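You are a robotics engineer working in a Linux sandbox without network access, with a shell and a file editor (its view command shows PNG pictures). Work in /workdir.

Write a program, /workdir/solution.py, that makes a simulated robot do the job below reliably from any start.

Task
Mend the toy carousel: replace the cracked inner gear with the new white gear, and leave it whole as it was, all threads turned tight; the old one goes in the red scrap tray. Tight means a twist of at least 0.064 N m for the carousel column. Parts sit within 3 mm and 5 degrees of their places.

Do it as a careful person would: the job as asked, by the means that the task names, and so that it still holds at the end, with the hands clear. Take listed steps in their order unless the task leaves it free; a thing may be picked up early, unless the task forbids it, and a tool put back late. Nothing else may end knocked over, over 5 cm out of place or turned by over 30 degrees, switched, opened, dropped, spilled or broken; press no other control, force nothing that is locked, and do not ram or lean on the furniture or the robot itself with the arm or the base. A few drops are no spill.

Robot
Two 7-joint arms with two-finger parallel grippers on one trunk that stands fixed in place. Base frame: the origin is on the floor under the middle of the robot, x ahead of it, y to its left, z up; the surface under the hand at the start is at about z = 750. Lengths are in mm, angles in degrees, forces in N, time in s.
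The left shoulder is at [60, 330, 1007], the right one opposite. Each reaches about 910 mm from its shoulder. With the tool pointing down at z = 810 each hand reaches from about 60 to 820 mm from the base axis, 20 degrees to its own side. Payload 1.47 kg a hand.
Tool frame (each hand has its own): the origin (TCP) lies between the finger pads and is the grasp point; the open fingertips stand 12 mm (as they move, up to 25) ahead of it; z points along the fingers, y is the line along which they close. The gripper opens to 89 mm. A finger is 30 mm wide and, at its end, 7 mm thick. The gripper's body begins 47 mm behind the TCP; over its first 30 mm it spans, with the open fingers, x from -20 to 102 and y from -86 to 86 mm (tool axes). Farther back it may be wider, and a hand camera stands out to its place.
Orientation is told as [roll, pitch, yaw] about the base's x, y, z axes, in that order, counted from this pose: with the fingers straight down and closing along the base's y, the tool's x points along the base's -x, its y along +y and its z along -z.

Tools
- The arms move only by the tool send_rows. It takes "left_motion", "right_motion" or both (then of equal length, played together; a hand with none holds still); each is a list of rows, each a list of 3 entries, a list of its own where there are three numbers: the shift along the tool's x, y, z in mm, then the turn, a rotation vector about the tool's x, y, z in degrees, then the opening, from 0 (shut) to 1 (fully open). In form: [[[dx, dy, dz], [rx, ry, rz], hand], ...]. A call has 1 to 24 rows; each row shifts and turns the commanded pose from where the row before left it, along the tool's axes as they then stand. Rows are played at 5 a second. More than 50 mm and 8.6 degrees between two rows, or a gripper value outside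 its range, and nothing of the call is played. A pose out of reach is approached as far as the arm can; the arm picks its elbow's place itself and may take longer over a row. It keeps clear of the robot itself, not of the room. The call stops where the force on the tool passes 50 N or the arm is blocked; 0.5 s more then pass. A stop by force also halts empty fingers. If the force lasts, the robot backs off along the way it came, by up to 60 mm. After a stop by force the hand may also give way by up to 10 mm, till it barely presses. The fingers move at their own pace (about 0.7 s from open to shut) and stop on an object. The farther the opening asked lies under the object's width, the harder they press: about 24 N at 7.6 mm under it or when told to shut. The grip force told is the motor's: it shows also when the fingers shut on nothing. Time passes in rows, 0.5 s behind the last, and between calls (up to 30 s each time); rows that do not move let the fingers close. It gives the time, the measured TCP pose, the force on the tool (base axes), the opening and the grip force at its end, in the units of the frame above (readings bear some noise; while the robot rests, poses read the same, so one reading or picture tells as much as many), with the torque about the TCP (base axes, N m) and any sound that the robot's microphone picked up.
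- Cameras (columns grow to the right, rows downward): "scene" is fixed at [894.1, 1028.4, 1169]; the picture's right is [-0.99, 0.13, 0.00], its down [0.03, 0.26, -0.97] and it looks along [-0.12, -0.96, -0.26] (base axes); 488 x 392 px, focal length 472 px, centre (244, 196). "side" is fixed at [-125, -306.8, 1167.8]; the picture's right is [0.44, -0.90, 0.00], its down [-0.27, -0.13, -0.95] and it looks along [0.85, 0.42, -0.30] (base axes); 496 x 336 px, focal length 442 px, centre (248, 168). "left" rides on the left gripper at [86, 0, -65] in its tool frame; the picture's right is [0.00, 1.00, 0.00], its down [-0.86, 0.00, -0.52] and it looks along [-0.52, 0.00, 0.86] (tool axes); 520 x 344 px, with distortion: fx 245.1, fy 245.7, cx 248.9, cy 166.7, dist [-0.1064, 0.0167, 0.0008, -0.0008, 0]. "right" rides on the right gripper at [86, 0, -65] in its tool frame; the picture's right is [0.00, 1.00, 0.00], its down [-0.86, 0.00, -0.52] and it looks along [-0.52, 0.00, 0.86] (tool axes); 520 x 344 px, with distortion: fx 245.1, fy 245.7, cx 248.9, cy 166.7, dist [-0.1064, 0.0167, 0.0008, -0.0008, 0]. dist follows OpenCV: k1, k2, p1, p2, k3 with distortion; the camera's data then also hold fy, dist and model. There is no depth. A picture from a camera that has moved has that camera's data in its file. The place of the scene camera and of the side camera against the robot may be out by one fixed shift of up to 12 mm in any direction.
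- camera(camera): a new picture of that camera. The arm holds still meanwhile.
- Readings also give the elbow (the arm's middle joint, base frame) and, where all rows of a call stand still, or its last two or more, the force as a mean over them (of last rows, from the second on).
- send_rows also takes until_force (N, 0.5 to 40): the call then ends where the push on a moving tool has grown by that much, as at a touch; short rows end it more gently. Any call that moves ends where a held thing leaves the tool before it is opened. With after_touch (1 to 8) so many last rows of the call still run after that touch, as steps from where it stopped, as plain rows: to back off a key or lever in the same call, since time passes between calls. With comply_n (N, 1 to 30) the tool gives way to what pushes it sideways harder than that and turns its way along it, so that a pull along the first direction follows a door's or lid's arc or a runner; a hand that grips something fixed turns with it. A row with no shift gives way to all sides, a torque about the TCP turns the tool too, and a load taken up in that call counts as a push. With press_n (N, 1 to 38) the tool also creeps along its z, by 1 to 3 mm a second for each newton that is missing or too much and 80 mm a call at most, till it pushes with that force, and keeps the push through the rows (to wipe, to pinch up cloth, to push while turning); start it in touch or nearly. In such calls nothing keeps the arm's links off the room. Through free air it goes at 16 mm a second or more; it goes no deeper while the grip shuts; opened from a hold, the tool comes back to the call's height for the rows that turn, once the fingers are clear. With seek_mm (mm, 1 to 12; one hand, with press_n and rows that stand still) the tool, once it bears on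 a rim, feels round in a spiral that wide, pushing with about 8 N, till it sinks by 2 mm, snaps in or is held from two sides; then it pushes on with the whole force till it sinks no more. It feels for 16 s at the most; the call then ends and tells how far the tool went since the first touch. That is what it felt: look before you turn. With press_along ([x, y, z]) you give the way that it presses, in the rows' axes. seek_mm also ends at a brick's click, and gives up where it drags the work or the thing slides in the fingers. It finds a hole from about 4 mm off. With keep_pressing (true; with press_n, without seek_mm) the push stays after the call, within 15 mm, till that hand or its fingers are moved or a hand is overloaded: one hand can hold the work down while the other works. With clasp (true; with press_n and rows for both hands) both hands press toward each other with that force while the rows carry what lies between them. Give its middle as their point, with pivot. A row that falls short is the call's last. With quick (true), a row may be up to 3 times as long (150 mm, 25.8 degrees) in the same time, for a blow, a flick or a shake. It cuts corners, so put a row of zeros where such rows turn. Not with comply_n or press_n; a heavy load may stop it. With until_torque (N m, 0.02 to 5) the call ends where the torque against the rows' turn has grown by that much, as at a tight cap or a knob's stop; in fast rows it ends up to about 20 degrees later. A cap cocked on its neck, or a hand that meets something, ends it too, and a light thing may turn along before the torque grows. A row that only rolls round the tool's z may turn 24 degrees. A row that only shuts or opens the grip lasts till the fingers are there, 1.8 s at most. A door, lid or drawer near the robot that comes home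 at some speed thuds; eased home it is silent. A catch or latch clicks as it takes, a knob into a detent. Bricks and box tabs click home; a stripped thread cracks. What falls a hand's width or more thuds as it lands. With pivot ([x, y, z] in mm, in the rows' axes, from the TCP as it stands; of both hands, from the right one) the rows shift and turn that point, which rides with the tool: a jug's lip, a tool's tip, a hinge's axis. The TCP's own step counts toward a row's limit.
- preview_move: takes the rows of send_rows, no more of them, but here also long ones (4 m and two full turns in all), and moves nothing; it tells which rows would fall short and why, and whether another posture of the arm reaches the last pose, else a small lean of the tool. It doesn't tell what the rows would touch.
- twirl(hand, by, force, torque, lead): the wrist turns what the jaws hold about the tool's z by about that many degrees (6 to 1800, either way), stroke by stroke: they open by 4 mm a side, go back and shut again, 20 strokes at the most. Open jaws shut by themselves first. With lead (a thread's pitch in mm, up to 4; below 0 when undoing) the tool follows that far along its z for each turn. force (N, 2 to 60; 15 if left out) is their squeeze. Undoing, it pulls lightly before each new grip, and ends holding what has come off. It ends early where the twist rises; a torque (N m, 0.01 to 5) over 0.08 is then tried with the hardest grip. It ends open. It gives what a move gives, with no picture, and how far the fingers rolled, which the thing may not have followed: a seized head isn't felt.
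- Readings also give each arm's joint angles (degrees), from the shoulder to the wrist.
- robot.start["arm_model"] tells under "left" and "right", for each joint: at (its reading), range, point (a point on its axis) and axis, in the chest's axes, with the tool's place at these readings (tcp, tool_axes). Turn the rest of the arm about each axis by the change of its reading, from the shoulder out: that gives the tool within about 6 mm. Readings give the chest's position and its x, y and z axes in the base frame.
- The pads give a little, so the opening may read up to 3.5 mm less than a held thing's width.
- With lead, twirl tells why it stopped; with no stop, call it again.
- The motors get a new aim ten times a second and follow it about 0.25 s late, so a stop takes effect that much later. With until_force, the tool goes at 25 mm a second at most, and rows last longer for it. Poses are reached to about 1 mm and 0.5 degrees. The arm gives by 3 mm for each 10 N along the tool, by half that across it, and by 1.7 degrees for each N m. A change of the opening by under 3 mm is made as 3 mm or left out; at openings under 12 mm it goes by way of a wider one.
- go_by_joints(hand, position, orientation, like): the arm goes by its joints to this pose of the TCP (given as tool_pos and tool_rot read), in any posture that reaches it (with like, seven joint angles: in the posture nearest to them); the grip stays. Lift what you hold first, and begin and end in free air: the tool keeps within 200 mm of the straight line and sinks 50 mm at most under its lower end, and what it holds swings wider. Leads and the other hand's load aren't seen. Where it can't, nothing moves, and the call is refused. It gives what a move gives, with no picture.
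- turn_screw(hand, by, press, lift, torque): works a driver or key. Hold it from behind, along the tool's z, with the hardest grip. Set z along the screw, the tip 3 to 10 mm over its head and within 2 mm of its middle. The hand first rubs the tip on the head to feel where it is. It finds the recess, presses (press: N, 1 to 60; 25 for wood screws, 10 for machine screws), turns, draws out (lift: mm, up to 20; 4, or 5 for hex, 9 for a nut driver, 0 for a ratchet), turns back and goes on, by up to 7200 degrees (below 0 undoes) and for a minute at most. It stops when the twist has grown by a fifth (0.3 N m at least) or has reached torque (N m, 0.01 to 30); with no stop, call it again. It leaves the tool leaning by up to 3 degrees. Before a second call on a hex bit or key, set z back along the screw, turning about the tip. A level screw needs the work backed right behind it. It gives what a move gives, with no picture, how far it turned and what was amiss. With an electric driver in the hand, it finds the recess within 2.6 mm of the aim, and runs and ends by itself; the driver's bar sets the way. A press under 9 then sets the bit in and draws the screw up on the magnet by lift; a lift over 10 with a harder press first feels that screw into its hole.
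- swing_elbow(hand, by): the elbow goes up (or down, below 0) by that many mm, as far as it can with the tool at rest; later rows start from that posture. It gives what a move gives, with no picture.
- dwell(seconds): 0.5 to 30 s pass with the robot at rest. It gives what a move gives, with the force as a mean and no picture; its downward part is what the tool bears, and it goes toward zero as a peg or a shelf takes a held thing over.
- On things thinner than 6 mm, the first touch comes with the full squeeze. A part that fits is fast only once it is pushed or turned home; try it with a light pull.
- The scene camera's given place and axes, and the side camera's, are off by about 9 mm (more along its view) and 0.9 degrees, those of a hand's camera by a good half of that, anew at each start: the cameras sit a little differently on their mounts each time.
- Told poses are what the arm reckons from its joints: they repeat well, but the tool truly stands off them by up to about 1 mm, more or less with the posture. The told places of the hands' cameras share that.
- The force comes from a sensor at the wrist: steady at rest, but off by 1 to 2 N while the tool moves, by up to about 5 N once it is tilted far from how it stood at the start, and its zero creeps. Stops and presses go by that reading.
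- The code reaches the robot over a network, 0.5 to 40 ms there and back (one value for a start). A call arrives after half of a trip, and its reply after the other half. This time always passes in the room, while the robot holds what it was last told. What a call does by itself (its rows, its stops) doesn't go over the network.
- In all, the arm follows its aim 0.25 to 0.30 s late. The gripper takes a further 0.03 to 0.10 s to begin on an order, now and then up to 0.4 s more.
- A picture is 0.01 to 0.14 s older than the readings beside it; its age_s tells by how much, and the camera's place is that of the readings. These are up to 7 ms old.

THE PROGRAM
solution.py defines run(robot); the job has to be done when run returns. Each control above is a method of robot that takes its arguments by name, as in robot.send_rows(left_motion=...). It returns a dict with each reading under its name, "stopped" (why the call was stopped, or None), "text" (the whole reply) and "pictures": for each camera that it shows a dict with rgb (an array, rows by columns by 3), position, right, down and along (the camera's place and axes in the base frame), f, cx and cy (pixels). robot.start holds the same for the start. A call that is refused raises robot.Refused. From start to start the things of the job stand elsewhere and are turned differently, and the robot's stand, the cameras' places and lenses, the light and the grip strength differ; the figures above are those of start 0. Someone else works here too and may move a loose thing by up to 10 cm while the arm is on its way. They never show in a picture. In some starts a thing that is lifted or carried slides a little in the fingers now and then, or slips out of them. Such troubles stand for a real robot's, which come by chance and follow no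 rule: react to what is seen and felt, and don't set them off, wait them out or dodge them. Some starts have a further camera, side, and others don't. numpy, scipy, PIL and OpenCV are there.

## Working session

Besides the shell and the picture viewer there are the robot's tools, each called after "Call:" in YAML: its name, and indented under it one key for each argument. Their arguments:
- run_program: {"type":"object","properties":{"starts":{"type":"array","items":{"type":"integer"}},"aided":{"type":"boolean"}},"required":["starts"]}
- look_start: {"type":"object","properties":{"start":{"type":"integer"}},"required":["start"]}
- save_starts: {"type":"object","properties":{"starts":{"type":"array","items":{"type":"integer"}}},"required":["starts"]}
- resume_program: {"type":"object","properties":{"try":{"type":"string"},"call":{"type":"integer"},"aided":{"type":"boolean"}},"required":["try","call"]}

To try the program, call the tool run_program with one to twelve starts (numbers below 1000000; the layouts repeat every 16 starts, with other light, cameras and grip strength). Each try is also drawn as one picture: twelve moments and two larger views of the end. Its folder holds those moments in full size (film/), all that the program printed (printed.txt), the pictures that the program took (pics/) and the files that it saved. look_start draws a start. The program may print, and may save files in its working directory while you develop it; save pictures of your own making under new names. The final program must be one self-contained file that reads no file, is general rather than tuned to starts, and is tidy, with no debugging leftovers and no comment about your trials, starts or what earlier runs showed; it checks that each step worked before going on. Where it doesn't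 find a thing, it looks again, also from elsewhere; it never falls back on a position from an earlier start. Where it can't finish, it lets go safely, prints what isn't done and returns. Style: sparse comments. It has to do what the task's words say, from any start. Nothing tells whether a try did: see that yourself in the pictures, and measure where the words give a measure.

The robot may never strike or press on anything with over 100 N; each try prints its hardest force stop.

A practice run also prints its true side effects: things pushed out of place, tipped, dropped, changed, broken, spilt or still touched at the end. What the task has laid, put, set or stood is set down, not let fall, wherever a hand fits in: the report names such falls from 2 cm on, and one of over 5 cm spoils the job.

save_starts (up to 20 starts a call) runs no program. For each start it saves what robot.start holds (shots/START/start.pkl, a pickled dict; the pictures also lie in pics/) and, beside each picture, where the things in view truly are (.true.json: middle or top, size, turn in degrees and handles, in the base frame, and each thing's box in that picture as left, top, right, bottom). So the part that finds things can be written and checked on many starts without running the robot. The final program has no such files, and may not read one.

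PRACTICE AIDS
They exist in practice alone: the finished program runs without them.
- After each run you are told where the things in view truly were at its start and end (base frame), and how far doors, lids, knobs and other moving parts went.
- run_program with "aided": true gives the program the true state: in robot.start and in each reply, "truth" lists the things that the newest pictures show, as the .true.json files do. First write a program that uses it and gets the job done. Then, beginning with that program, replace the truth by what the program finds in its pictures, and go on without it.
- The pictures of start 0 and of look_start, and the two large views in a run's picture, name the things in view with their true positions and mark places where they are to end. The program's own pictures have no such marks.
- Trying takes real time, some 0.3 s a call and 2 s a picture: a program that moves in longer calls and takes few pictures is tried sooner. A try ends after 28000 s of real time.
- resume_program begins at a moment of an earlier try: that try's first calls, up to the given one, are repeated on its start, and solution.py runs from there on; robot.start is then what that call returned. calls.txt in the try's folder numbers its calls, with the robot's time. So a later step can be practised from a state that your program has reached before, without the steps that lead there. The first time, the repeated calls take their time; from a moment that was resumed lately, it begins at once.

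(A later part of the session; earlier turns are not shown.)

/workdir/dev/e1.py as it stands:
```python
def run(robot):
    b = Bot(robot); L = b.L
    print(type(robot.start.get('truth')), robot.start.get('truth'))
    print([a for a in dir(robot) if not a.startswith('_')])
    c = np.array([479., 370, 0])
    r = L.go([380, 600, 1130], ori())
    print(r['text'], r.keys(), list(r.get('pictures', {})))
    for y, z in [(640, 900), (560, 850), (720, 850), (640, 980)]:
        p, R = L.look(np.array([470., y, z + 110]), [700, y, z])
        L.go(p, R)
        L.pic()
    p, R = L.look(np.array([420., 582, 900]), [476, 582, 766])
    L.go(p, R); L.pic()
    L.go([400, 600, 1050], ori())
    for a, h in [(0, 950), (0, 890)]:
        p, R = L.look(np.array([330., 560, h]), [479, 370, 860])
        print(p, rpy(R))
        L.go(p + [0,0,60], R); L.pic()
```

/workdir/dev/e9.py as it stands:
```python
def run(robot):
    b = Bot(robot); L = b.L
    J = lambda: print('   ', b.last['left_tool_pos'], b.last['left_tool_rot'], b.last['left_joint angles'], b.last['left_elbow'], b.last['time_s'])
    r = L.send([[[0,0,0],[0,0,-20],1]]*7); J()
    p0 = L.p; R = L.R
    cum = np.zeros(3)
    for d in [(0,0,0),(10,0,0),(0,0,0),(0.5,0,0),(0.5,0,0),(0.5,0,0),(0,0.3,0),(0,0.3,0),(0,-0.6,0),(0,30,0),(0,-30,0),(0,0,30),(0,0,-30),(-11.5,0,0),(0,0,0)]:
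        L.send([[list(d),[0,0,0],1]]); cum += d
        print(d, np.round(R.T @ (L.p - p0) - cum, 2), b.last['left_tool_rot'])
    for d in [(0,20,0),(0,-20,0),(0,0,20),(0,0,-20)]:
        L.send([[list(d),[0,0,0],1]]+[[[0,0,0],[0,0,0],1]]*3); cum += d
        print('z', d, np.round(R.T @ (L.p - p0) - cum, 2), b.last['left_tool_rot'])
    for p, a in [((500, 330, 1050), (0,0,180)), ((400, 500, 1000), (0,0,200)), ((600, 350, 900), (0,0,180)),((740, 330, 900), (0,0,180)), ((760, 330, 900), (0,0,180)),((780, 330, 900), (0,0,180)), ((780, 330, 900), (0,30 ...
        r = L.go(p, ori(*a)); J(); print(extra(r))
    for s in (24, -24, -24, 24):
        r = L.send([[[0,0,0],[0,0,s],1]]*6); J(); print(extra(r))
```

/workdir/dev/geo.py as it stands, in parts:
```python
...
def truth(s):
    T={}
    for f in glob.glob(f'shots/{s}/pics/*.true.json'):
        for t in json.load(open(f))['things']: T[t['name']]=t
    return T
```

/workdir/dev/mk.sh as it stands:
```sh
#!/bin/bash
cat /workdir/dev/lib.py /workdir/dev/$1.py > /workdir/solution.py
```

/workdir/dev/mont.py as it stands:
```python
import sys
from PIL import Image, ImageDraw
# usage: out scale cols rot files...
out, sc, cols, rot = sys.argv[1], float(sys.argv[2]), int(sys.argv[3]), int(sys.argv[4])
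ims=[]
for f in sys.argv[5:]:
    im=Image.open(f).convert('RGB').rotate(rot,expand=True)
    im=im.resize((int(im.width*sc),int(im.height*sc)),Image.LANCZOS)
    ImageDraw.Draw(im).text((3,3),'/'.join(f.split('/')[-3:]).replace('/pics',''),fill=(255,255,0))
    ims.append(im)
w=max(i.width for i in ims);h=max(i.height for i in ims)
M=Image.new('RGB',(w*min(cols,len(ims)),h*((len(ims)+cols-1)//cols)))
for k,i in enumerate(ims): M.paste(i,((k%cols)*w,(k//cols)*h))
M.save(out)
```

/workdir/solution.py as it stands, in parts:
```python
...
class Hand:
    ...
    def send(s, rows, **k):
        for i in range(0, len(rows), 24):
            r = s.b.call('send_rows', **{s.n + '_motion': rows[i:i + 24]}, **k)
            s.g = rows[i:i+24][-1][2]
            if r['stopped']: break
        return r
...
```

Call:
run_program:
  starts: [8]

```text
start 8: the program ran to its end; ended at 51 s after 36 calls; force stops 0; side effects: none; picture: runs/010_start8/film.png
truly, at the start (base frame, mm): carousel base middle [679.0, 58.0, 804.0], turned 164.0 degrees; white gear middle [921.0, 201.0, 766.0], turned -135.0 degrees; carousel cover middle [679.0, 58.0, 799.0], turned 164.0 degrees; horse platform middle [679.0, 58.0, 855.0], turned 164.0 degrees; striped canopy middle [679.0, 58.0, 941.0], turned 164.0 degrees; carousel column middle [679.0, 58.0, 888.0], turned 164.0 degrees; scrap tray top [541.0, -152.0, 754.0], turned -108.0 degrees; red scrap tray middle [541.0, -152.0, 759.0], turned -108.0 degrees
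truly, at the end (base frame, mm): carousel base middle [679.0, 58.0, 804.0], turned 164.0 degrees; white gear middle [921.0, 201.0, 766.0], turned -135.0 degrees; carousel cover middle [679.0, 58.0, 799.0], turned 164.0 degrees; horse platform middle [679.0, 58.0, 855.0], turned 164.0 degrees; striped canopy middle [679.0, 58.0, 941.0], turned 164.0 degrees; carousel column middle [679.0, 58.0, 888.0], turned 164.0 degrees; scrap tray top [541.0, -152.0, 754.0], turned -108.0 degrees; red scrap tray middle [541.0, -152.0, 759.0], turned -108.0 degrees
turn about the tool's z of": [210.0, -210.0]}
go left [ 600  330 1100] -> tool_pos=[599.4, 330.9, 1100.3] tool_rot=[0.2, 31.2, -179.9] force=[-1.2, -0.1, -0.2] ft_torque=[0.02, -0.18, 0.0] grip_width=88.8 finger_force=0.0 None
    [599.4, 330.9, 1100.3] [0.2, 31.2, -179.9] [8.7, -10.8, -8.2, 118.8, -2.4, 40.8, 1.7] [56.9, 338.1, 1305.0] 37.5
{'stopped': None, 'time_s': 37.5, "left joints allow a turn about the tool's z of": [180.0, -180.0]}
go left [ 400  100 1100] -> tool_pos=[400.2, 100.0, 1099.6] tool_rot=[-0.2, -0.2, 149.9] force=[-0.1, 0.2, 0.0] ft_torque=[-0.04, -0.02, 0.01] grip_width=88.8 finger_force=0.1 None
    [400.2, 100.0, 1099.6] [-0.2, -0.2, 149.9] [23.4, -12.9, 9.4, 108.5, 1.9, 84.4, 2.2] [43.0, 328.2, 1304.0] 39.7
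{'stopped': None, 'time_s': 39.7, "left joints allow a turn about the tool's z of": [180.0, -180.0]}
go left [330 100 900] -> tool_pos=[329.7, 99.2, 899.9] tool_rot=[0.1, -0.2, 150.0] force=[-0.2, 0.7, 0.2] ft_torque=[-0.11, -0.03, -0.01] grip_width=88.8 finger_force=0.1 None
    [329.7, 99.2, 899.9] [0.1, -0.2, 150.0] [26.2, -17.4, 14.0, 145.9, 5.5, 51.3, 6.1] [18.9, 336.0, 1302.0] 41.5
{'stopped': None, 'time_s': 41.5, "left joints allow a turn about the tool's z of": [190.0, -210.0]}
go left [330 330 900] -> tool_pos=[329.6, 330.7, 899.1] tool_rot=[0.2, 0.1, -179.9] force=[-0.2, 0.3, 0.2] ft_torque=[-0.03, -0.03, 0.0] grip_width=88.8 finger_force=0.0 None
    [329.6, 330.7, 899.1] [0.2, 0.1, -179.9] [5.6, -37.1, -6.0, 160.9, -4.1, 56.0, 3.2] [-74.1, 349.1, 1272.0] 43.3
{'stopped': None, 'time_s': 43.3, "left joints allow a turn about the tool's z of": [230.0, -230.0]}
    [329.9, 330.1, 898.7] [-0.4, 0.1, 35.6] [36.2, -44.4, -35.7, 159.6, -27.2, 61.6, -121.7] [-63.0, 458.2, 1246.0] 45.1
{'stopped': None, 'time_s': 45.1, "left joints allow a turn about the tool's z of": [90.0, -360.0]}
    [330.1, 330.1, 898.9] [0.3, 0.3, -179.8] [4.7, -37.2, -5.1, 161.0, -3.3, 55.8, 2.7] [-75.0, 345.7, 1272.1] 47.1
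{'stopped': None, 'time_s': 47.1, "left joints allow a turn about the tool's z of": [230.0, -230.0]}
    [329.9, 330.1, 899.4] [0.1, -0.5, -35.8] [-24.6, -40.5, 24.3, 160.5, 18.6, 58.3, 128.6] [-71.0, 246.0, 1261.0] 48.9
{'stopped': None, 'time_s': 48.9, "left joints allow a turn about the tool's z of": [360.0, -90.0]}
    [329.8, 330.2, 898.9] [0.3, 0.4, 180.0] [5.2, -37.3, -5.5, 161.1, -3.6, 55.8, 2.8] [-75.0, 347.1, 1272.1] 50.7
{'stopped': None, 'time_s': 50.7, "left joints allow a turn about the tool's z of": [230.0, -230.0]}
```

```bash
cd /workdir; cat runs/010_start8/printed.txt | sed 's/-> .*finger_force//' | cut -c1-250 | head -70
```

```text
    [402.3, 229.5, 1063.5] [0.2, -0.1, 140.3] [17.2, -23.6, -0.8, 124.1, -0.1, 79.7, -23.2] [-5.9, 351.0, 1297.1] 2.0
(0, 0, 0) [-0.06 -0.08 -0.1 ] [0.2, -0.1, 139.9]
(10, 0, 0) [ 0.37  0.75 -0.22] [0.2, -0.1, 139.9]
(0, 0, 0) [ 0.09  0.72 -0.22] [0.2, -0.1, 140.0]
(0.5, 0, 0) [-0.41  0.72 -0.22] [0.2, -0.1, 140.0]
(0.5, 0, 0) [-0.91  0.72 -0.12] [0.2, -0.1, 140.0]
(0.5, 0, 0) [0.04 0.43 0.18] [0.2, -0.1, 139.9]
(0, 0.3, 0) [ 0.04  0.13 -0.02] [0.2, -0.1, 139.9]
(0, 0.3, 0) [-0.56  0.84 -0.21] [0.2, -0.1, 139.9]
(0, -0.6, 0) [-0.09  0.28 -0.12] [0.2, -0.1, 140.0]
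(0, 30, 0) [ 0.25 -0.5   0.18] [0.2, -0.1, 139.9]
(0, -30, 0) [-0.59  1.08 -0.42] [0.2, -0.1, 139.9]
(0, 0, 30) [-0.69  1.1   0.59] [0.3, -0.2, 140.0]
(0, 0, -30) [-0.38  1.03 -0.42] [0.2, 0.0, 139.9]
(-11.5, 0, 0) [0.33 1.02 0.  ] [0.2, -0.1, 139.9]
(0, 0, 0) [ 0.69  0.99 -0.2 ] [0.2, -0.1, 139.9]
z (0, 20, 0) [-0.12  1.15 -0.33] [0.2, -0.1, 139.9]
z (0, -20, 0) [ 0.24  1.23 -0.5 ] [0.2, -0.1, 139.9]
z (0, 0, 20) [ 0.07  1.07 -0.4 ] [0.2, -0.1, 139.9]
z (0, 0, -20) [-0.54  1.23  0.31] [0.2, -0.1, 139.9]
go left [ 500  330 1050] =0.1 None
    [500.7, 330.8, 1050.4] [-0.1, 0.2, -179.7] [6.3, -7.8, -5.9, 111.7, -0.9, 75.8, 0.9] [73.0, 333.9, 1304.0] 23.1
{'stopped': None, 'time_s': 23.1, "left joints allow a turn about the tool's z of": [180.0, -170.0]}
go left [ 400  500 1000] =0.2 None
    [399.5, 499.7, 1000.0] [0.3, 0.0, -160.2] [-6.3, -19.5, -18.1, 130.1, -6.0, 68.7, -1.4] [7.8, 341.1, 1300.1] 24.9
{'stopped': None, 'time_s': 24.9, "left joints allow a turn about the tool's z of": [230.0, -180.0]}
go left [600 350 900] =0.0 None
    [599.6, 351.3, 899.9] [-0.2, -0.2, -180.0] [4.7, 17.3, -7.6, 106.3, 2.4, 56.8, -3.8] [196.9, 325.9, 1271.0] 27.7
{'stopped': None, 'time_s': 27.7, "left joints allow a turn about the tool's z of": [180.0, -210.0]}
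go left [740 330 900] =0.1 None
    [739.6, 330.7, 899.4] [0.0, -0.1, 180.0] [3.0, 48.4, -5.7, 57.1, 4.3, 74.8, -2.0] [314.1, 322.0, 1162.8] 29.1
{'stopped': None, 'time_s': 29.1, "left joints allow a turn about the tool's z of": [180.0, -190.0]}
go left [760 330 900] =0.1 None
    [761.1, 329.1, 899.5] [0.0, 0.0, 179.9] [2.2, 57.2, -5.3, 41.6, 4.5, 81.3, -1.5] [335.0, 325.0, 1122.1] 30.7
{'stopped': None, 'time_s': 30.7, "left joints allow a turn about the tool's z of": [180.0, -180.0]}
go left [780 330 900] =0.1 None
    [769.9, 328.9, 898.9] [0.0, 0.0, 179.9] [1.3, 66.1, -5.1, 25.5, 4.6, 88.4, -1.0] [348.9, 328.1, 1077.9] 31.7
{'stopped': None, 'time_s': 31.7, 'left hand out of reach, approached as far as the arm can': 'row 1 (row 1: the arm is stretched; short by 10.0 mm and 0.0 degrees)', "left joints allow a turn about the tool's z of": [180.0, -180.0]}
go left [780 330 900] =0.0 None
    [780.0, 330.0, 901.1] [-0.1, 30.2, 179.9] [5.1, 34.7, -5.9, 92.1, 7.1, 23.2, -4.8] [268.8, 316.9, 1218.0] 33.4
{'stopped': None, 'time_s': 33.4, "left joints allow a turn about the tool's z of": [210.0, -210.0]}
go left [860 330 850] =0.0 None
    [859.3, 330.9, 848.7] [0.0, 39.7, -179.7] [3.1, 53.2, -3.9, 74.9, 8.2, 12.4, -5.2] [326.1, 319.0, 1140.0] 34.7
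{'stopped': None, 'time_s': 34.7, "left joints allow a turn about the tool's z of": [210.0, -210.0]}
go left [ 600  330 1100] =0.0 None
    [599.4, 330.9, 1100.3] [0.2, 31.2, -179.9] [8.7, -10.8, -8.2, 118.8, -2.4, 40.8, 1.7] [56.9, 338.1, 1305.0] 37.5
{'stopped': None, 'time_s': 37.5, "left joints allow a turn about the tool's z of": [180.0, -180.0]}
go left [ 400  100 1100] =0.1 None
    [400.2, 100.0, 1099.6] [-0.2, -0.2, 149.9] [23.4, -12.9, 9.4, 108.5, 1.9, 84.4, 2.2] [43.0, 328.2, 1304.0] 39.7
{'stopped': None, 'time_s': 39.7, "left joints allow a turn about the tool's z of": [180.0, -180.0]}
go left [330 100 900] =0.1 None
    [329.7, 99.2, 899.9] [0.1, -0.2, 150.0] [26.2, -17.4, 14.0, 145.9, 5.5, 51.3, 6.1] [18.9, 336.0, 1302.0] 41.5
{'stopped': None, 'time_s': 41.5, "left joints allow a turn about the tool's z of": [190.0, -210.0]}
go left [330 330 900] =0.0 None
    [329.6, 330.7, 899.1] [0.2, 0.1, -179.9] [5.6, -37.1, -6.0, 160.9, -4.1, 56.0, 3.2] [-74.1, 349.1, 1272.0] 43.3
{'stopped': None, 'time_s': 43.3, "left joints allow a turn about the tool's z of": [230.0, -230.0]}
    [329.9, 330.1, 898.7] [-0.4, 0.1, 35.6] [36.2, -44.4, -35.7, 159.6, -27.2, 61.6, -121.7] [-63.0, 458.2, 1246.0] 45.1
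{'stopped': None, 'time_s': 45.1, "left joints allow a turn about the tool's z of": [90.0, -360.0]}
    [330.1, 330.1, 898.9] [0.3, 0.3, -179.8] [4.7, -37.2, -5.1, 161.0, -3.3, 55.8, 2.7] [-75.0, 345.7, 1272.1] 47.1
{'stopped': None, 'time_s': 47.1, "left joints allow a turn about the tool's z of": [230.0, -230.0]}
    [329.9, 330.1, 899.4] [0.1, -0.5, -35.8] [-24.6, -40.5, 24.3, 160.5, 18.6, 58.3, 128.6] [-71.0, 246.0, 1261.0] 48.9
{'stopped': None, 'time_s': 48.9, "left joints allow a turn about the tool's z of": [360.0, -90.0]}
    [329.8, 330.2, 898.9] [0.3, 0.4, 180.0] [5.2, -37.3, -5.5, 161.1, -3.6, 55.8, 2.8] [-75.0, 347.1, 1272.1] 50.7
{'stopped': None, 'time_s': 50.7, "left joints allow a turn about the tool's z of": [230.0, -230.0]}
```

```bash
cd /workdir; cat > dev/lib.py <<'E'
import numpy as np, cv2
from scipy.spatial.transform import Rotation as Rot

R0 = np.diag([-1.0, 1.0, -1.0])
def ori(roll=0, pitch=0, yaw=0):
    return Rot.from_euler('xyz', [roll, pitch, yaw], degrees=True).as_matrix() @ R0
def wrap(a, period=360.0):
    return (a + period / 2) % period - period / 2
def at(c, h): return np.array([c[0], c[1], h], float)

class Hand:
    def __init__(s, bot, name):
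        s.b, s.n = bot, name
        s.side = 1 if name == 'left' else -1
        s.sh = np.array([60, 330 * s.side, 1007.])
        s.g = min(1.0, s.get('grip_width') / 88.7)
        if s.get('finger_force') > 5: s.g = max(0, s.g - 0.12)
        s.sync()
    def get(s, k): return s.b.last[s.n + '_' + k]
    @property
    def p(s): return np.array(s.get('tool_pos'), float)
    @property
    def R(s): return ori(*s.get('tool_rot'))
    def out(s, p): return np.degrees(np.arctan2(p[1] - s.sh[1], p[0] - s.sh[0])) + 180
    def sync(s):
        s.ap, s.aR = s.p, s.R
        _, s.tilt, yaw = s.get('tool_rot')
        guess = s.out(s.p) + s.side * s.get('joint angles')[6]
        s.yaw = guess + wrap(yaw - guess)
    def rows(s, p, yaw, tilt, g, step, turn):
        n = int(max(1, np.ceil(np.linalg.norm(p - s.ap) / step), np.ceil((np.hypot(yaw - s.yaw, tilt - s.tilt) + .5) / turn)))
        out = []; q, Q = s.ap, s.aR
        for i in range(1, n + 1):
            t = i / n
            q1 = s.ap + (p - s.ap) * t
            Q1 = ori(0, s.tilt + (tilt - s.tilt) * t, s.yaw + (yaw - s.yaw) * t)
            out.append([(Q.T @ (q1 - q)).tolist(), Rot.from_matrix(Q.T @ Q1).as_rotvec(degrees=True).tolist(), float(g)])
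            q, Q = q1, Q1
        return out
    def send(s, rows, **k):
        for i in range(0, len(rows), 24):
            r = s.b.call('send_rows', **{s.n + '_motion': rows[i:i + 24]}, **k)
            s.g = rows[i:i+24][-1][2]
            if r['stopped']: break
        return r
    def go(s, p, yaw=None, tilt=None, g=None, step=45, turn=8, quiet=False, **k):
        p = np.array(p, float)
        yaw = s.yaw if yaw is None else yaw; tilt = s.tilt if tilt is None else tilt
        r = s.send(s.rows(p, yaw, tilt, s.g if g is None else g, step, turn), **k)
        if r['stopped'] or np.linalg.norm(s.p - p) > 4 or 'press_n' in k or 'comply_n' in k:
            t = tilt
            s.sync()
            if abs(s.tilt - t) < 1.5: s.tilt = t
        else:
            s.ap, s.aR, s.yaw, s.tilt = p, ori(0, tilt, yaw), yaw, tilt
            s.ap = s.ap + 0.3 * (s.p - s.ap)
            s.aR = s.aR @ Rot.from_rotvec(0.3 * Rot.from_matrix(s.aR.T @ s.R).as_rotvec()).as_matrix()
        if not quiet: print('go', np.round(p, 1), s.state(), (r['stopped'] or '')[:60])
        return r
    def roll(s, by, dz=0, rate=22, **k):
        n = int(np.ceil(abs(by) / rate))
        r = s.send([[[0, 0, -dz / n], [0, 0, -by / n], s.g]] * n, **k)
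        if r['stopped'] or 'press_n' in k or 'comply_n' in k: s.sync(); s.tilt = 0
        else:
            s.ap = s.ap - s.aR[:, 2] * dz; s.aR = s.aR @ Rot.from_euler('z', -by, degrees=True).as_matrix(); s.yaw += by
        print('roll', by, s.state(), (r['stopped'] or '')[:90])
        return r
    def grip(s, w, n=1):
        r = s.send([[[0,0,0],[0,0,0],max(0, min(1, w / 88.7))]]*n)
        print('grip', w, s.state(), r['stopped'] or '')
        return r
    def state(s):
        return ' '.join(f"{a}{s.get(k)}".replace(', ', ',') for a, k in (('p','tool_pos'),('r','tool_rot'),('F','force'),('T','ft_torque'),('w','grip_width'),('f','finger_force')))
    def pic(s):
        return s.b.call('camera', camera=s.n)['pictures'][s.n]

class Bot:
    def __init__(s, robot):
        s.robot = robot; s.last = dict(robot.start); s.truth = {}
        s.note(robot.start)
        s.L, s.Rt = Hand(s, 'left'), Hand(s, 'right')
    def note(s, r):
        for t in r.get('truth') or []:
            s.truth[t['name']] = t
    def call(s, f, **k):
        r = getattr(s.robot, f)(**k)
        s.last.update(r); s.note(r)
        return r
def extra(r):
    return {k: v for k, v in r.items() if not k.startswith(('left_', 'right_', 'chest', 'head', 'left joints', 'right joints')) and k not in ('text', 'truth', 'pictures')}
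def show(b, *names):
    print('  T', '; '.join(f"{n} {t.get('centre')} y{t.get('yaw')} t{t.get('tilt')}" for n, t in b.truth.items() if any(m in n for m in names) and 'wheels' not in n))
def put(L, k, ztouch, yaw, w=48, high=1000):
    L.go(at(L.ap, high), quiet=True)
    L.go(at(k, high), yaw, quiet=True); L.go(at(k, ztouch + 8), quiet=True)
    L.go(at(k, ztouch - 8), until_force=3, step=3)
    L.grip(w); L.go(at(k, high), quiet=True)
E
grep -n "" runs/009_start1/calls.txt | sed -n '128,140p'
cat > dev/e10.py <<'E'
def run(robot):
    b = Bot(robot); L = b.L
    c = np.array([479., 370, 0]); g = np.array([496., 338, 0])
    L.go(at(L.p, 1050))
    r = b.call('go_by_joints', hand='left', position=[450, 350, 1050], orientation=[0, 0, 150], like=[0, -10, 0, 115, 0, 75, -30]); L.sync()
    print(extra(r), L.get('joint angles'), L.yaw)
    L.go(at(g, 900), 118, 0, 0.35); L.pic()
    L.go(at(g, 830), until_force=3); L.pic()
    L.go(at(g, 790), until_force=3, step=3)
    L.go(L.p + [0, 0, 4]); L.pic()
    L.grip(4); L.pic()
    z0 = L.p[2]; g = L.p.copy()
    for dz in (3, 8, 15, 30):
        L.go(at(g, z0 + dz), until_force=5, step=3)
    L.pic(); show(b, 'base', 'gear')
    L.go(at(g, z0 + 50)); L.pic()
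    for off in (0, 0.8, 1.6, 2.4, -1.2, -2.4):
        q = g + off * np.array([0.883, 0.469, 0])
        L.go(at(q, z0 + 25), quiet=True)
        print('off', off)
        L.go(at(q, z0 - 2), until_force=3, step=2)
        L.go(at(L.p, z0 + 25), quiet=True, step=10)
    L.pic(); show(b, 'base', 'gear')
    put(L, (532, 147), z0 - 16, 150, 30, 920)
    L.go(at(g, 900), 118, 0, 0.35); L.pic()
    L.go(at(g, 830), 118, 0, 0.35); L.pic()
    L.go(at(g, 900)); L.go(at(c, 900), 180, 20, 1); L.pic()
    show(b, 'base', 'gear', 'wheel')
E
dev/mk.sh e10
```

```text
128:128 317.2 s send_rows
129:129 318.9 s send_rows
130:130 319.9 s send_rows
131:131 320.9 s send_rows
132:132 320.9 s camera
133:133 322.0 s send_rows
134:134 324.3 s send_rows
135:135 324.3 s camera
136:136 325.4 s send_rows
137:137 325.4 s camera
138:138 327.6 s send_rows
139:139 327.6 s camera
140:140 328.4 s send_rows
```

Call:
resume_program:
  try: "009_start1"
  call: 134
  aided: true

```text
start 1: the program ran to its end; ended at 382 s after 50 calls; force stops 0; side effects: none; picture: runs/011_start1/film.png
truly, at the start (base frame, mm): carousel base middle [479.0, 370.0, 804.0], turned -72.0 degrees; white gear middle [476.0, 582.0, 766.0], turned -85.0 degrees; carousel cover middle [479.0, 370.0, 799.0], turned -72.0 degrees; horse platform middle [479.0, 370.0, 855.0], turned -72.0 degrees; striped canopy middle [479.0, 370.0, 941.0], turned -72.0 degrees; carousel column middle [479.0, 370.0, 888.0], turned -72.0 degrees; scrap tray top [532.0, 147.0, 754.0], turned -79.0 degrees; red scrap tray middle [532.0, 147.0, 759.0], turned -79.0 degrees; blue spares dish middle [476.0, 582.0, 759.0], turned -85.0 degrees
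truly, at the end (base frame, mm): carousel base middle [479.0, 370.0, 804.0], turned -62.0 degrees; white gear middle [476.0, 582.0, 766.0], turned -85.0 degrees; blue drive wheel middle [331.0, 470.0, 777.0], turned -2.0 degrees; carousel cover middle [349.0, 54.0, 771.0], turned -63.0 degrees; horse platform middle [365.0, 200.0, 781.0], turned -64.0 degrees; striped canopy middle [371.0, 720.0, 782.0], turned -72.0 degrees; carousel column middle [329.0, 568.0, 792.0], turned -52.0 degrees; cracked inner gear middle [533.0, 147.0, 766.0], turned -23.0 degrees; scrap tray top [532.0, 147.0, 754.0], turned -79.0 degrees; plush flower middle [692.0, 351.0, 768.0]; blue spares dish middle [476.0, 582.0, 759.0], turned -85.0 degrees; artificial plant middle [683.0, 484.0, 781.0], turned -129.0 degrees; red scrap tray middle [532.0, 147.0, 759.0], turned -79.0 degrees; striped plush pig middle [784.0, 349.0, 776.0]; drive stick middle [812.0, 296.0, 787.0], turned to -0.0 degrees (shut 0.0, open 25.0); remote control middle [841.0, 329.0, 761.0], turned -136.0 degrees
truly, parts that move: drive stick turns from 0 (shut) to 25 (open) degrees: -0 at the start, -0 to -0 on the way, -0 at the end; rear wheels turns from 0 (shut) to 360 (open) degrees: 0 at the start, 0 to 0 on the way, 0 at the end; front wheels turns from 0 (shut) to 360 (open) degrees: 0 at the start, 0 to 0 on the way, 0 at the end
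0.01,0.02,0.01] w14.4 f19.5 
go [496.2 338.4 835.7] p[495.8,338.6,834.9] r[0.2,0.1,118.0] F[-0.1,-0.4,-0.3] T[0.05,-0.02,0.01] w14.4 f20.1 
  T carousel base [479.0, 370.0, 804.0] y-62.0 t0; white gear [476.0, 582.0, 766.0] y-85.0 t0; cracked inner gear [496.0, 338.0, 812.0] y-62.0 t0
go [496.2 338.4 855.7] p[495.9,338.5,856.0] r[-0.1,-0.3,118.0] F[-0.2,0.0,-0.5] T[0.0,-0.01,0.0] w14.4 f20.1 
off 0
go [496.2 338.4 803.7] p[496.4,338.4,805.8] r[-0.1,-0.3,118.0] F[-0.2,-0.5,0.1] T[0.09,-0.03,0.02] w14.4 f19.8 stopped in row 14 (left hand): the force on the tool changed
off 0.8
go [496.9 338.8 803.7] p[496.6,338.6,825.1] r[0.0,0.2,118.0] F[-0.7,-0.2,-0.2] T[0.0,-0.01,0.01] w14.4 f19.9 stopped in row 5 (left hand): the force on the tool changed 
off 1.6
go [497.6 339.2 803.7] p[498.4,339.0,827.5] r[-0.1,-0.3,118.0] F[0.2,-0.1,-0.4] T[0.02,0.02,0.01] w14.4 f19.9 stopped in row 4 (left hand): the force on the tool changed 
off 2.4
go [498.3 339.5 803.7] p[498.1,340.1,827.7] r[0.0,0.2,118.0] F[0.3,0.1,-0.3] T[-0.01,0.05,0.01] w14.4 f20.3 stopped in row 4 (left hand): the force on the tool changed 
off -1.2
go [495.1 337.8 803.7] p[495.7,338.3,823.9] r[0.0,0.1,118.0] F[0.6,0.6,-0.8] T[0.0,-0.04,0.01] w14.4 f19.9 stopped in row 5 (left hand): the force on the tool changed 
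off -2.4
go [494.1 337.3 803.7] p[493.9,336.1,827.5] r[0.0,-0.3,118.0] F[0.0,0.0,-0.4] T[0.0,0.01,0.0] w14.4 f20.3 stopped in row 4 (left hand): the force on the tool changed 
  T carousel base [479.0, 370.0, 804.0] y-62.0 t0; white gear [476.0, 582.0, 766.0] y-85.0 t0; cracked inner gear [494.0, 335.0, 807.0] y-55.0 t0
go [532.  147.  781.7] p[531.9,147.7,789.3] r[0.1,-0.1,149.9] F[-0.2,-0.1,-0.1] T[0.02,0.0,0.0] w14.4 f20.1 stopped in row 5 (left hand): the force on the tool changed 
grip 30 p[531.9,147.7,789.3] r[0.1,-0.2,149.9] F[0.0,0.0,-0.5] T[0.0,0.0,0.0] w30.3 f0.1 
go [496.2 338.4 900. ] p[496.1,336.8,900.2] r[-0.1,-0.2,118.1] F[0.0,0.1,-0.3] T[-0.02,0.01,0.0] w30.3 f0.0 
go [496.2 338.4 830. ] p[495.4,337.7,829.9] r[-0.1,-0.2,118.2] F[0.2,-0.3,-0.6] T[0.05,0.04,0.0] w30.3 f0.1 
go [496.2 338.4 900. ] p[495.6,339.0,899.9] r[0.1,0.2,118.2] F[-0.2,-0.2,-0.5] T[0.01,-0.01,0.01] w30.3 f0.1 
go [479. 370. 900.] p[478.8,370.4,900.2] r[-0.1,20.0,-180.0] F[-0.3,0.9,-0.8] T[-0.14,-0.06,-0.02] w88.8 f0.0 
  T carousel base [479.0, 370.0, 804.0] y-62.0 t0; white gear [476.0, 582.0, 766.0] y-85.0 t0; blue drive wheel [331.0, 470.0, 777.0] y-2.0 t0; cracked inner gear [533.0, 147.0, 766.0] y-23.0 t0
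```

```bash
cd /workdir; cat runs/011_start1/printed.txt | cut -c1-200 | head -34; python3 dev/mont.py dev/v.png 1.2 2 0 $(ls runs/011_start1/pics/*left.png | tail -10 | sed -n '1p;4p;5p;6p;9p;10p')
```

```text
go [ 478.6  370.3 1050. ] p[478.5,369.2,1050.6] r[0.1,0.2,0.0] F[-0.1,-0.1,-0.5] T[0.0,0.0,0.0] w88.8 f0.0 
{'stopped': None, 'time_s': 330.0} [-3.6, -16.9, 0.6, 120.6, 0.2, 76.6, -33.2] 149.8
go [496. 338. 900.] p[496.2,338.3,900.8] r[-0.2,0.1,118.4] F[0.0,-0.5,0.1] T[0.05,0.0,0.0] w31.5 f0.1 
go [496. 338. 830.] p[496.1,338.4,830.0] r[-0.3,0.1,118.0] F[0.0,-0.3,-0.2] T[0.03,0.01,0.01] w31.5 f0.2 
go [496. 338. 790.] p[496.7,338.7,801.7] r[0.2,0.1,118.0] F[0.1,0.1,-0.4] T[-0.02,0.02,0.0] w31.5 f0.0 stopped in row 12 (left hand): the force on the tool changed
go [496.7 338.7 805.7] p[496.3,338.5,805.7] r[-0.4,0.1,118.0] F[0.4,0.0,-0.6] T[0.0,0.06,0.01] w31.5 f0.0 
grip 4 p[496.2,338.4,805.7] r[-0.3,0.1,118.0] F[-0.1,-0.2,-0.4] T[-0.02,0.06,0.01] w14.4 f19.7 
go [496.2 338.4 808.7] p[496.2,338.3,809.6] r[-0.4,0.1,118.0] F[0.1,-0.3,-0.4] T[-0.01,0.07,0.01] w14.4 f20.0 
go [496.2 338.4 813.7] p[496.2,338.6,814.0] r[0.1,0.1,118.0] F[-0.2,0.0,-0.5] T[0.0,-0.03,0.0] w14.4 f19.8 
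go [496.2 338.4 820.7] p[496.0,338.5,820.0] r[0.1,0.1,118.0] F[0.1,0.1,-0.6] T[-0.01,0.02,0.01] w14.4 f19.5 
go [496.2 338.4 835.7] p[495.8,338.6,834.9] r[0.2,0.1,118.0] F[-0.1,-0.4,-0.3] T[0.05,-0.02,0.01] w14.4 f20.1 
  T carousel base [479.0, 370.0, 804.0] y-62.0 t0; white gear [476.0, 582.0, 766.0] y-85.0 t0; cracked inner gear [496.0, 338.0, 812.0] y-62.0 t0
go [496.2 338.4 855.7] p[495.9,338.5,856.0] r[-0.1,-0.3,118.0] F[-0.2,0.0,-0.5] T[0.0,-0.01,0.0] w14.4 f20.1 
off 0
go [496.2 338.4 803.7] p[496.4,338.4,805.8] r[-0.1,-0.3,118.0] F[-0.2,-0.5,0.1] T[0.09,-0.03,0.02] w14.4 f19.8 stopped in row 14 (left hand): the force on the tool changed
off 0.8
go [496.9 338.8 803.7] p[496.6,338.6,825.1] r[0.0,0.2,118.0] F[-0.7,-0.2,-0.2] T[0.0,-0.01,0.01] w14.4 f19.9 stopped in row 5 (left hand): the force on the tool changed 
off 1.6
go [497.6 339.2 803.7] p[498.4,339.0,827.5] r[-0.1,-0.3,118.0] F[0.2,-0.1,-0.4] T[0.02,0.02,0.01] w14.4 f19.9 stopped in row 4 (left hand): the force on the tool changed 
off 2.4
go [498.3 339.5 803.7] p[498.1,340.1,827.7] r[0.0,0.2,118.0] F[0.3,0.1,-0.3] T[-0.01,0.05,0.01] w14.4 f20.3 stopped in row 4 (left hand): the force on the tool changed 
off -1.2
go [495.1 337.8 803.7] p[495.7,338.3,823.9] r[0.0,0.1,118.0] F[0.6,0.6,-0.8] T[0.0,-0.04,0.01] w14.4 f19.9 stopped in row 5 (left hand): the force on the tool changed 
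off -2.4
go [494.1 337.3 803.7] p[493.9,336.1,827.5] r[0.0,-0.3,118.0] F[0.0,0.0,-0.4] T[0.0,0.01,0.0] w14.4 f20.3 stopped in row 4 (left hand): the force on the tool changed 
  T carousel base [479.0, 370.0, 804.0] y-62.0 t0; white gear [476.0, 582.0, 766.0] y-85.0 t0; cracked inner gear [494.0, 335.0, 807.0] y-55.0 t0
go [532.  147.  781.7] p[531.9,147.7,789.3] r[0.1,-0.1,149.9] F[-0.2,-0.1,-0.1] T[0.02,0.0,0.0] w14.4 f20.1 stopped in row 5 (left hand): the force on the tool changed 
grip 30 p[531.9,147.7,789.3] r[0.1,-0.2,149.9] F[0.0,0.0,-0.5] T[0.0,0.0,0.0] w30.3 f0.1 
go [496.2 338.4 900. ] p[496.1,336.8,900.2] r[-0.1,-0.2,118.1] F[0.0,0.1,-0.3] T[-0.02,0.01,0.0] w30.3 f0.0 
go [496.2 338.4 830. ] p[495.4,337.7,829.9] r[-0.1,-0.2,118.2] F[0.2,-0.3,-0.6] T[0.05,0.04,0.0] w30.3 f0.1 
go [496.2 338.4 900. ] p[495.6,339.0,899.9] r[0.1,0.2,118.2] F[-0.2,-0.2,-0.5] T[0.01,-0.01,0.01] w30.3 f0.1 
go [479. 370. 900.] p[478.8,370.4,900.2] r[-0.1,20.0,-180.0] F[-0.3,0.9,-0.8] T[-0.14,-0.06,-0.02] w88.8 f0.0 
  T carousel base [479.0, 370.0, 804.0] y-62.0 t0; white gear [476.0, 582.0, 766.0] y-85.0 t0; blue drive wheel [331.0, 470.0, 777.0] y-2.0 t0; cracked inner gear [533.0, 147.0, 766.0] y-23.0 t0
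```

View /workdir/dev/v.png

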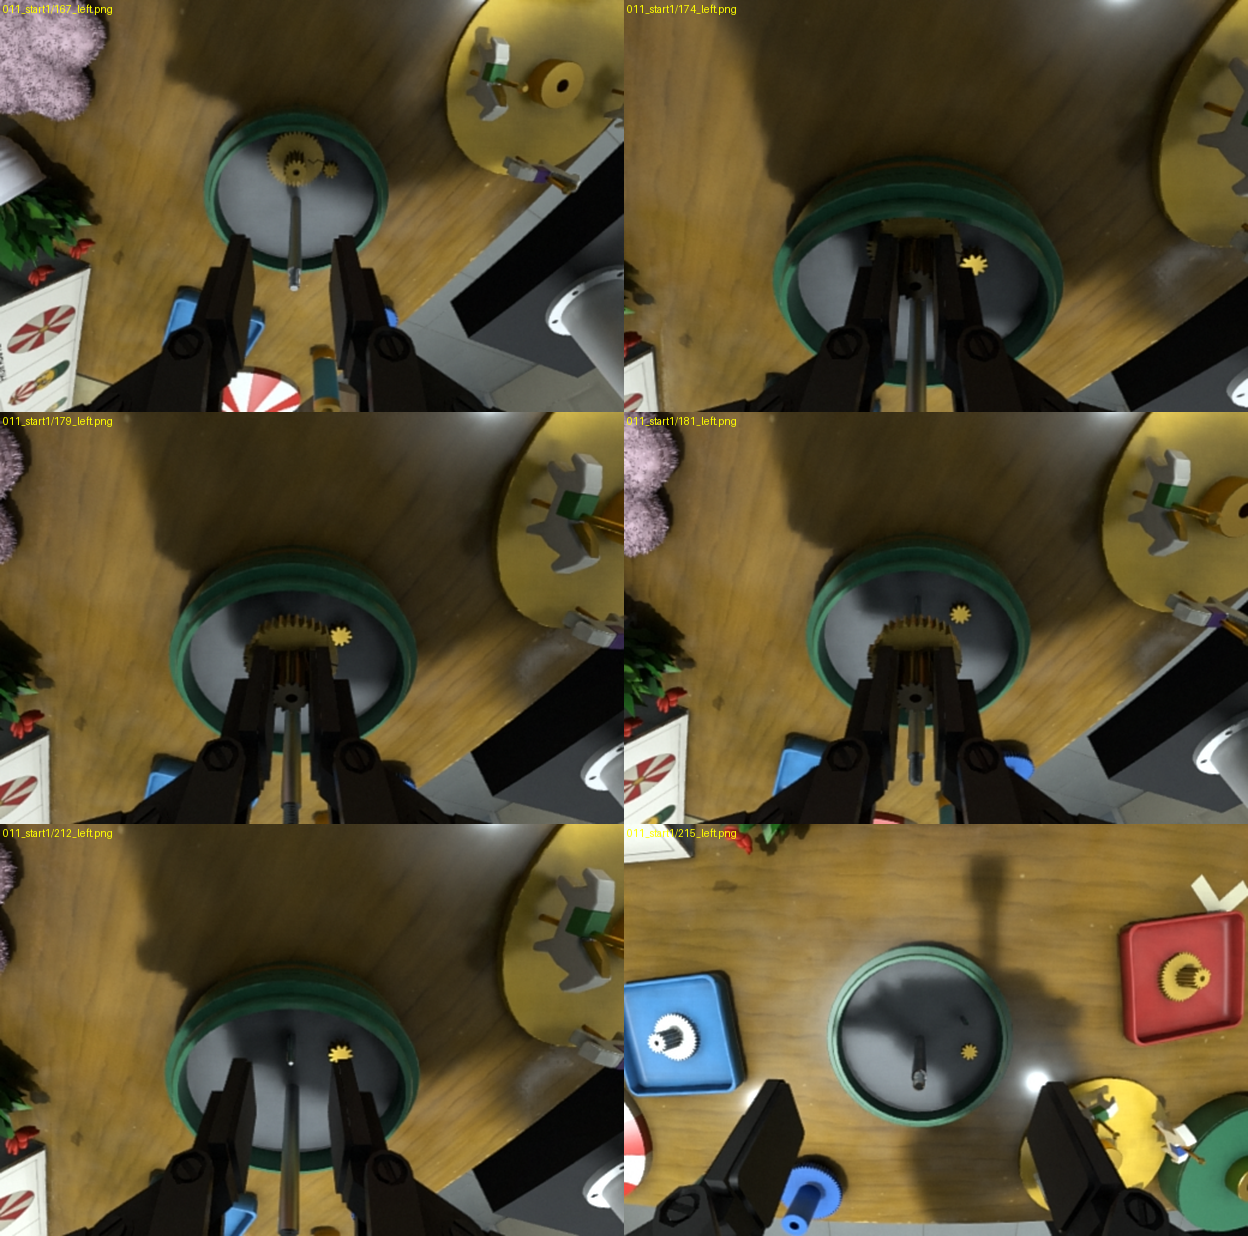

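```bash
cd /workdir; tail -2 runs/011_start1/calls.txt; cat > dev/e11.py <<'E'
def pick(L, k, z, yaw, w, high=950):
    L.go(at(L.ap, max(high, L.ap[2])), quiet=True)
    L.go(at(k, high), yaw, 0, (w + 16) / 88.7, quiet=True); L.go(at(k, z + 60), quiet=True); L.pic()
    L.go(at(k, z + 8), quiet=True); L.go(at(k, z), until_force=4, quiet=True)
    L.grip(max(0, w - 12)); L.go(at(k, z + 20), quiet=True, step=10); L.pic(); L.go(at(k, high), quiet=True)
def seek(b, L, k, ztouch, zseat, yaw, w, high=950):
    L.go(at(k, high), yaw, quiet=True); L.go(at(k, ztouch + 6), quiet=True); L.pic()
    L.go(at(k, zseat - 2), until_force=3, step=3)
    if L.p[2] > zseat + 2:
        r = L.send([[[0,0,0],[0,0,0],L.g]] * 2, press_n=6, seek_mm=4); L.sync(); L.tilt = 0
        print('seek', L.state(), extra(r))
    if L.p[2] > zseat + 2:
        L.go(at(L.p, zseat - 2), until_force=6, step=3)
    if w:
        L.grip(w + 16); L.go(at(L.ap, high), quiet=True); L.pic()
def run(robot):
    b = Bot(robot); L = b.L
    c = np.array([479., 370, 0]); g = np.array([496., 338, 0])
    pick(L, (476, 582), 789.5, 200, 14.4)
    seek(b, L, g + [1.5, 1.5, 0], 828, 805.5, 118, 14.4); show(b, 'base', 'gear')
    pick(L, (331, 470), 807.6, 200, 22)
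    seek(b, L, c + [1.5, 1.5, 0], 916, 827.6, 180, 22); show(b, 'base', 'gear', 'wheel')
    pick(L, (349, 54), 804, 150, 42)
    seek(b, L, c + [1.5, 1.5, 0], 885, 832, 180, 42); show(b, 'base', 'cover')
    pick(L, (365, 200), 781.4, 161, 32)
    seek(b, L, c + [-1.5, 1.5, 0], 890, 855.4, 161, 32); show(b, 'base', 'cover', 'platform')
    pick(L, (329, 568), 820.7, 200, 30, 980)
    seek(b, L, c + [-1.5, -1.5, 0], 929, 922, 290, 0, 980); show(b, 'base', 'column', 'platform')
    L.pic()
    print(L.get('joint angles'))
    for i in range(2):
        L.roll(-220, press_n=3)
        L.grip(42); L.pic(); show(b, 'base', 'column', 'platform')
        L.roll(220); L.grip(18)
E
dev/mk.sh e11
```

```text
183 381.5 s send_rows
184 381.5 s camera
```

Call:
resume_program:
  try: "011_start1"
  call: 184
  aided: true

```text
start 1: the program ran to its end; ended at 528 s after 98 calls; force stops 0; side effects: carousel column is still touched; picture: runs/012_start1/film.png
truly, at the start (base frame, mm): carousel base middle [479.0, 370.0, 804.0], turned -72.0 degrees; white gear middle [476.0, 582.0, 766.0], turned -85.0 degrees; carousel cover middle [479.0, 370.0, 799.0], turned -72.0 degrees; horse platform middle [479.0, 370.0, 855.0], turned -72.0 degrees; striped canopy middle [479.0, 370.0, 941.0], turned -72.0 degrees; carousel column middle [479.0, 370.0, 888.0], turned -72.0 degrees; scrap tray top [532.0, 147.0, 754.0], turned -79.0 degrees; red scrap tray middle [532.0, 147.0, 759.0], turned -79.0 degrees; blue spares dish middle [476.0, 582.0, 759.0], turned -85.0 degrees
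truly, at the end (base frame, mm): carousel base middle [466.0, 362.0, 805.0], turned -66.0 degrees; white gear middle [481.0, 329.0, 783.0], turned -178.0 degrees; carousel cover middle [399.0, 42.0, 771.0], turned -64.0 degrees; horse platform middle [466.0, 362.0, 856.0], turned -69.0 degrees; striped canopy middle [371.0, 720.0, 782.0], turned -72.0 degrees; carousel column middle [465.0, 362.0, 892.0], turned -35.0 degrees; cracked inner gear middle [532.0, 148.0, 766.0], turned -30.0 degrees; scrap tray top [532.0, 147.0, 754.0], turned -79.0 degrees; plush flower middle [692.0, 351.0, 768.0]; blue spares dish middle [476.0, 582.0, 759.0], turned -85.0 degrees; red scrap tray middle [532.0, 147.0, 759.0], turned -79.0 degrees; artificial plant middle [683.0, 484.0, 781.0], turned -129.0 degrees; striped plush pig middle [784.0, 349.0, 776.0]; drive stick middle [812.0, 296.0, 787.0], turned to -0.0 degrees (shut 0.0, open 25.0); remote control middle [841.0, 329.0, 761.0], turned -136.0 degrees; plush puppy middle [840.0, 481.0, 768.0]
truly, parts that move: drive stick turns from 0 (shut) to 25 (open) degrees: -0 at the start, -0 to -0 on the way, -0 at the end; rear wheels turns from 0 (shut) to 360 (open) degrees: 0 at the start, 0 to 0 on the way, 0 at the end; front wheels turns from 0 (shut) to 360 (open) degrees: 0 at the start, 0 to 0 on the way, 0 at the end
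1,161.3] F[0.2,-0.5,-2.0] T[-0.02,0.0,0.01] w32.1 f20.5 stopped in row 5 (left hand): the force on the tool changed 
seek p[478.6,369.8,855.0] r[0.0,0.2,161.3] F[-0.1,-0.2,-0.4] T[-0.02,0.06,0.01] w32.1 f20.2 {'stopped': 'stopped in row 2 (left hand): it sank and bears again, or is held from two sides; the commanded pose is now the measured one', 'time_s': 476.5, 'the left tool went since the first touch': [0.0, -1.8, -22.7], 'stopped in row 2 (left hand)': 'it sank and bears again, or is held from two sides; the commanded pose is now the measured one'}
grip 48 p[478.6,369.9,855.0] r[0.0,0.2,161.3] F[0.2,0.1,-0.6] T[-0.02,0.03,0.01] w48.3 f0.1 
  T carousel base [479.0, 370.0, 804.0] y-62.0 t0; carousel cover [399.0, 42.0, 771.0] y-64.0 t0; horse platform [479.0, 370.0, 855.0] y-64.0 t0
grip 18 p[328.5,568.1,821.4] r[0.0,0.0,-159.9] F[-0.1,0.3,-0.2] T[-0.07,-0.02,0.01] w30.0 f20.3 
go [477.5 368.5 920. ] p[477.7,368.7,929.8] r[-0.1,-0.1,-69.8] F[0.5,0.3,-0.8] T[-0.01,-0.05,0.0] w30.0 f19.9 stopped in row 4 (left hand): the force on the tool changed 
seek p[466.4,364.1,923.7] r[0.8,0.3,-69.7] F[0.8,6.6,6.5] T[0.19,-0.21,0.02] w30.0 f19.8 {'stopped': None, 'time_s': 511.0, 'the left tool went since the first touch': [-12.2, -4.4, 1.7]}
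  T carousel base [467.0, 369.0, 806.0] y-52.0 t2; horse platform [467.0, 367.0, 857.0] y-54.0 t2; carousel column [466.0, 366.0, 895.0] y38.0 t2
[-26.0, -9.9, 20.8, 134.6, 3.7, 54.0, 102.7]
roll -220 p[464.0,357.9,922.0] r[-0.1,0.1,69.9] F[-1.3,-4.9,3.2] T[-0.04,-0.07,0.02] w29.7 f19.9 
grip 42 p[463.9,357.4,921.1] r[0.1,-0.1,70.0] F[-0.2,-0.3,-0.2] T[0.02,-0.04,0.0] w42.0 f0.1 
  T carousel base [463.0, 355.0, 804.0] y-73.0 t0; horse platform [463.0, 355.0, 855.0] y-75.0 t0; carousel column [463.0, 355.0, 892.0] y177.0 t0
roll 220 p[464.4,360.2,920.0] r[0.2,-0.1,-69.5] F[0.2,0.3,-0.5] T[-0.05,0.02,0.01] w42.0 f0.0 
grip 18 p[462.5,359.5,919.6] r[-0.3,-0.1,-69.6] F[-4.1,-1.2,0.9] T[-0.12,0.09,-0.01] w29.7 f19.9 
roll -220 p[464.6,358.4,919.1] r[-0.1,0.2,70.1] F[-0.6,-5.2,3.2] T[-0.06,0.08,0.0] w29.7 f19.6 
grip 42 p[464.9,357.9,918.7] r[-0.1,0.0,70.1] F[0.2,-0.2,-0.3] T[0.02,0.02,0.01] w41.7 f0.0 
  T carousel base [466.0, 362.0, 804.0] y-67.0 t0; horse platform [467.0, 362.0, 855.0] y-69.0 t0; carousel column [466.0, 362.0, 891.0] y-34.0 t0
roll 220 p[464.2,360.1,917.1] r[0.1,-0.1,-69.5] F[0.0,0.0,-0.2] T[-0.01,0.0,0.01] w41.7 f0.1 
grip 18 p[465.6,360.6,917.9] r[0.3,-0.2,-69.8] F[3.1,0.6,0.3] T[-0.12,0.0,0.01] w29.7 f19.0
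```

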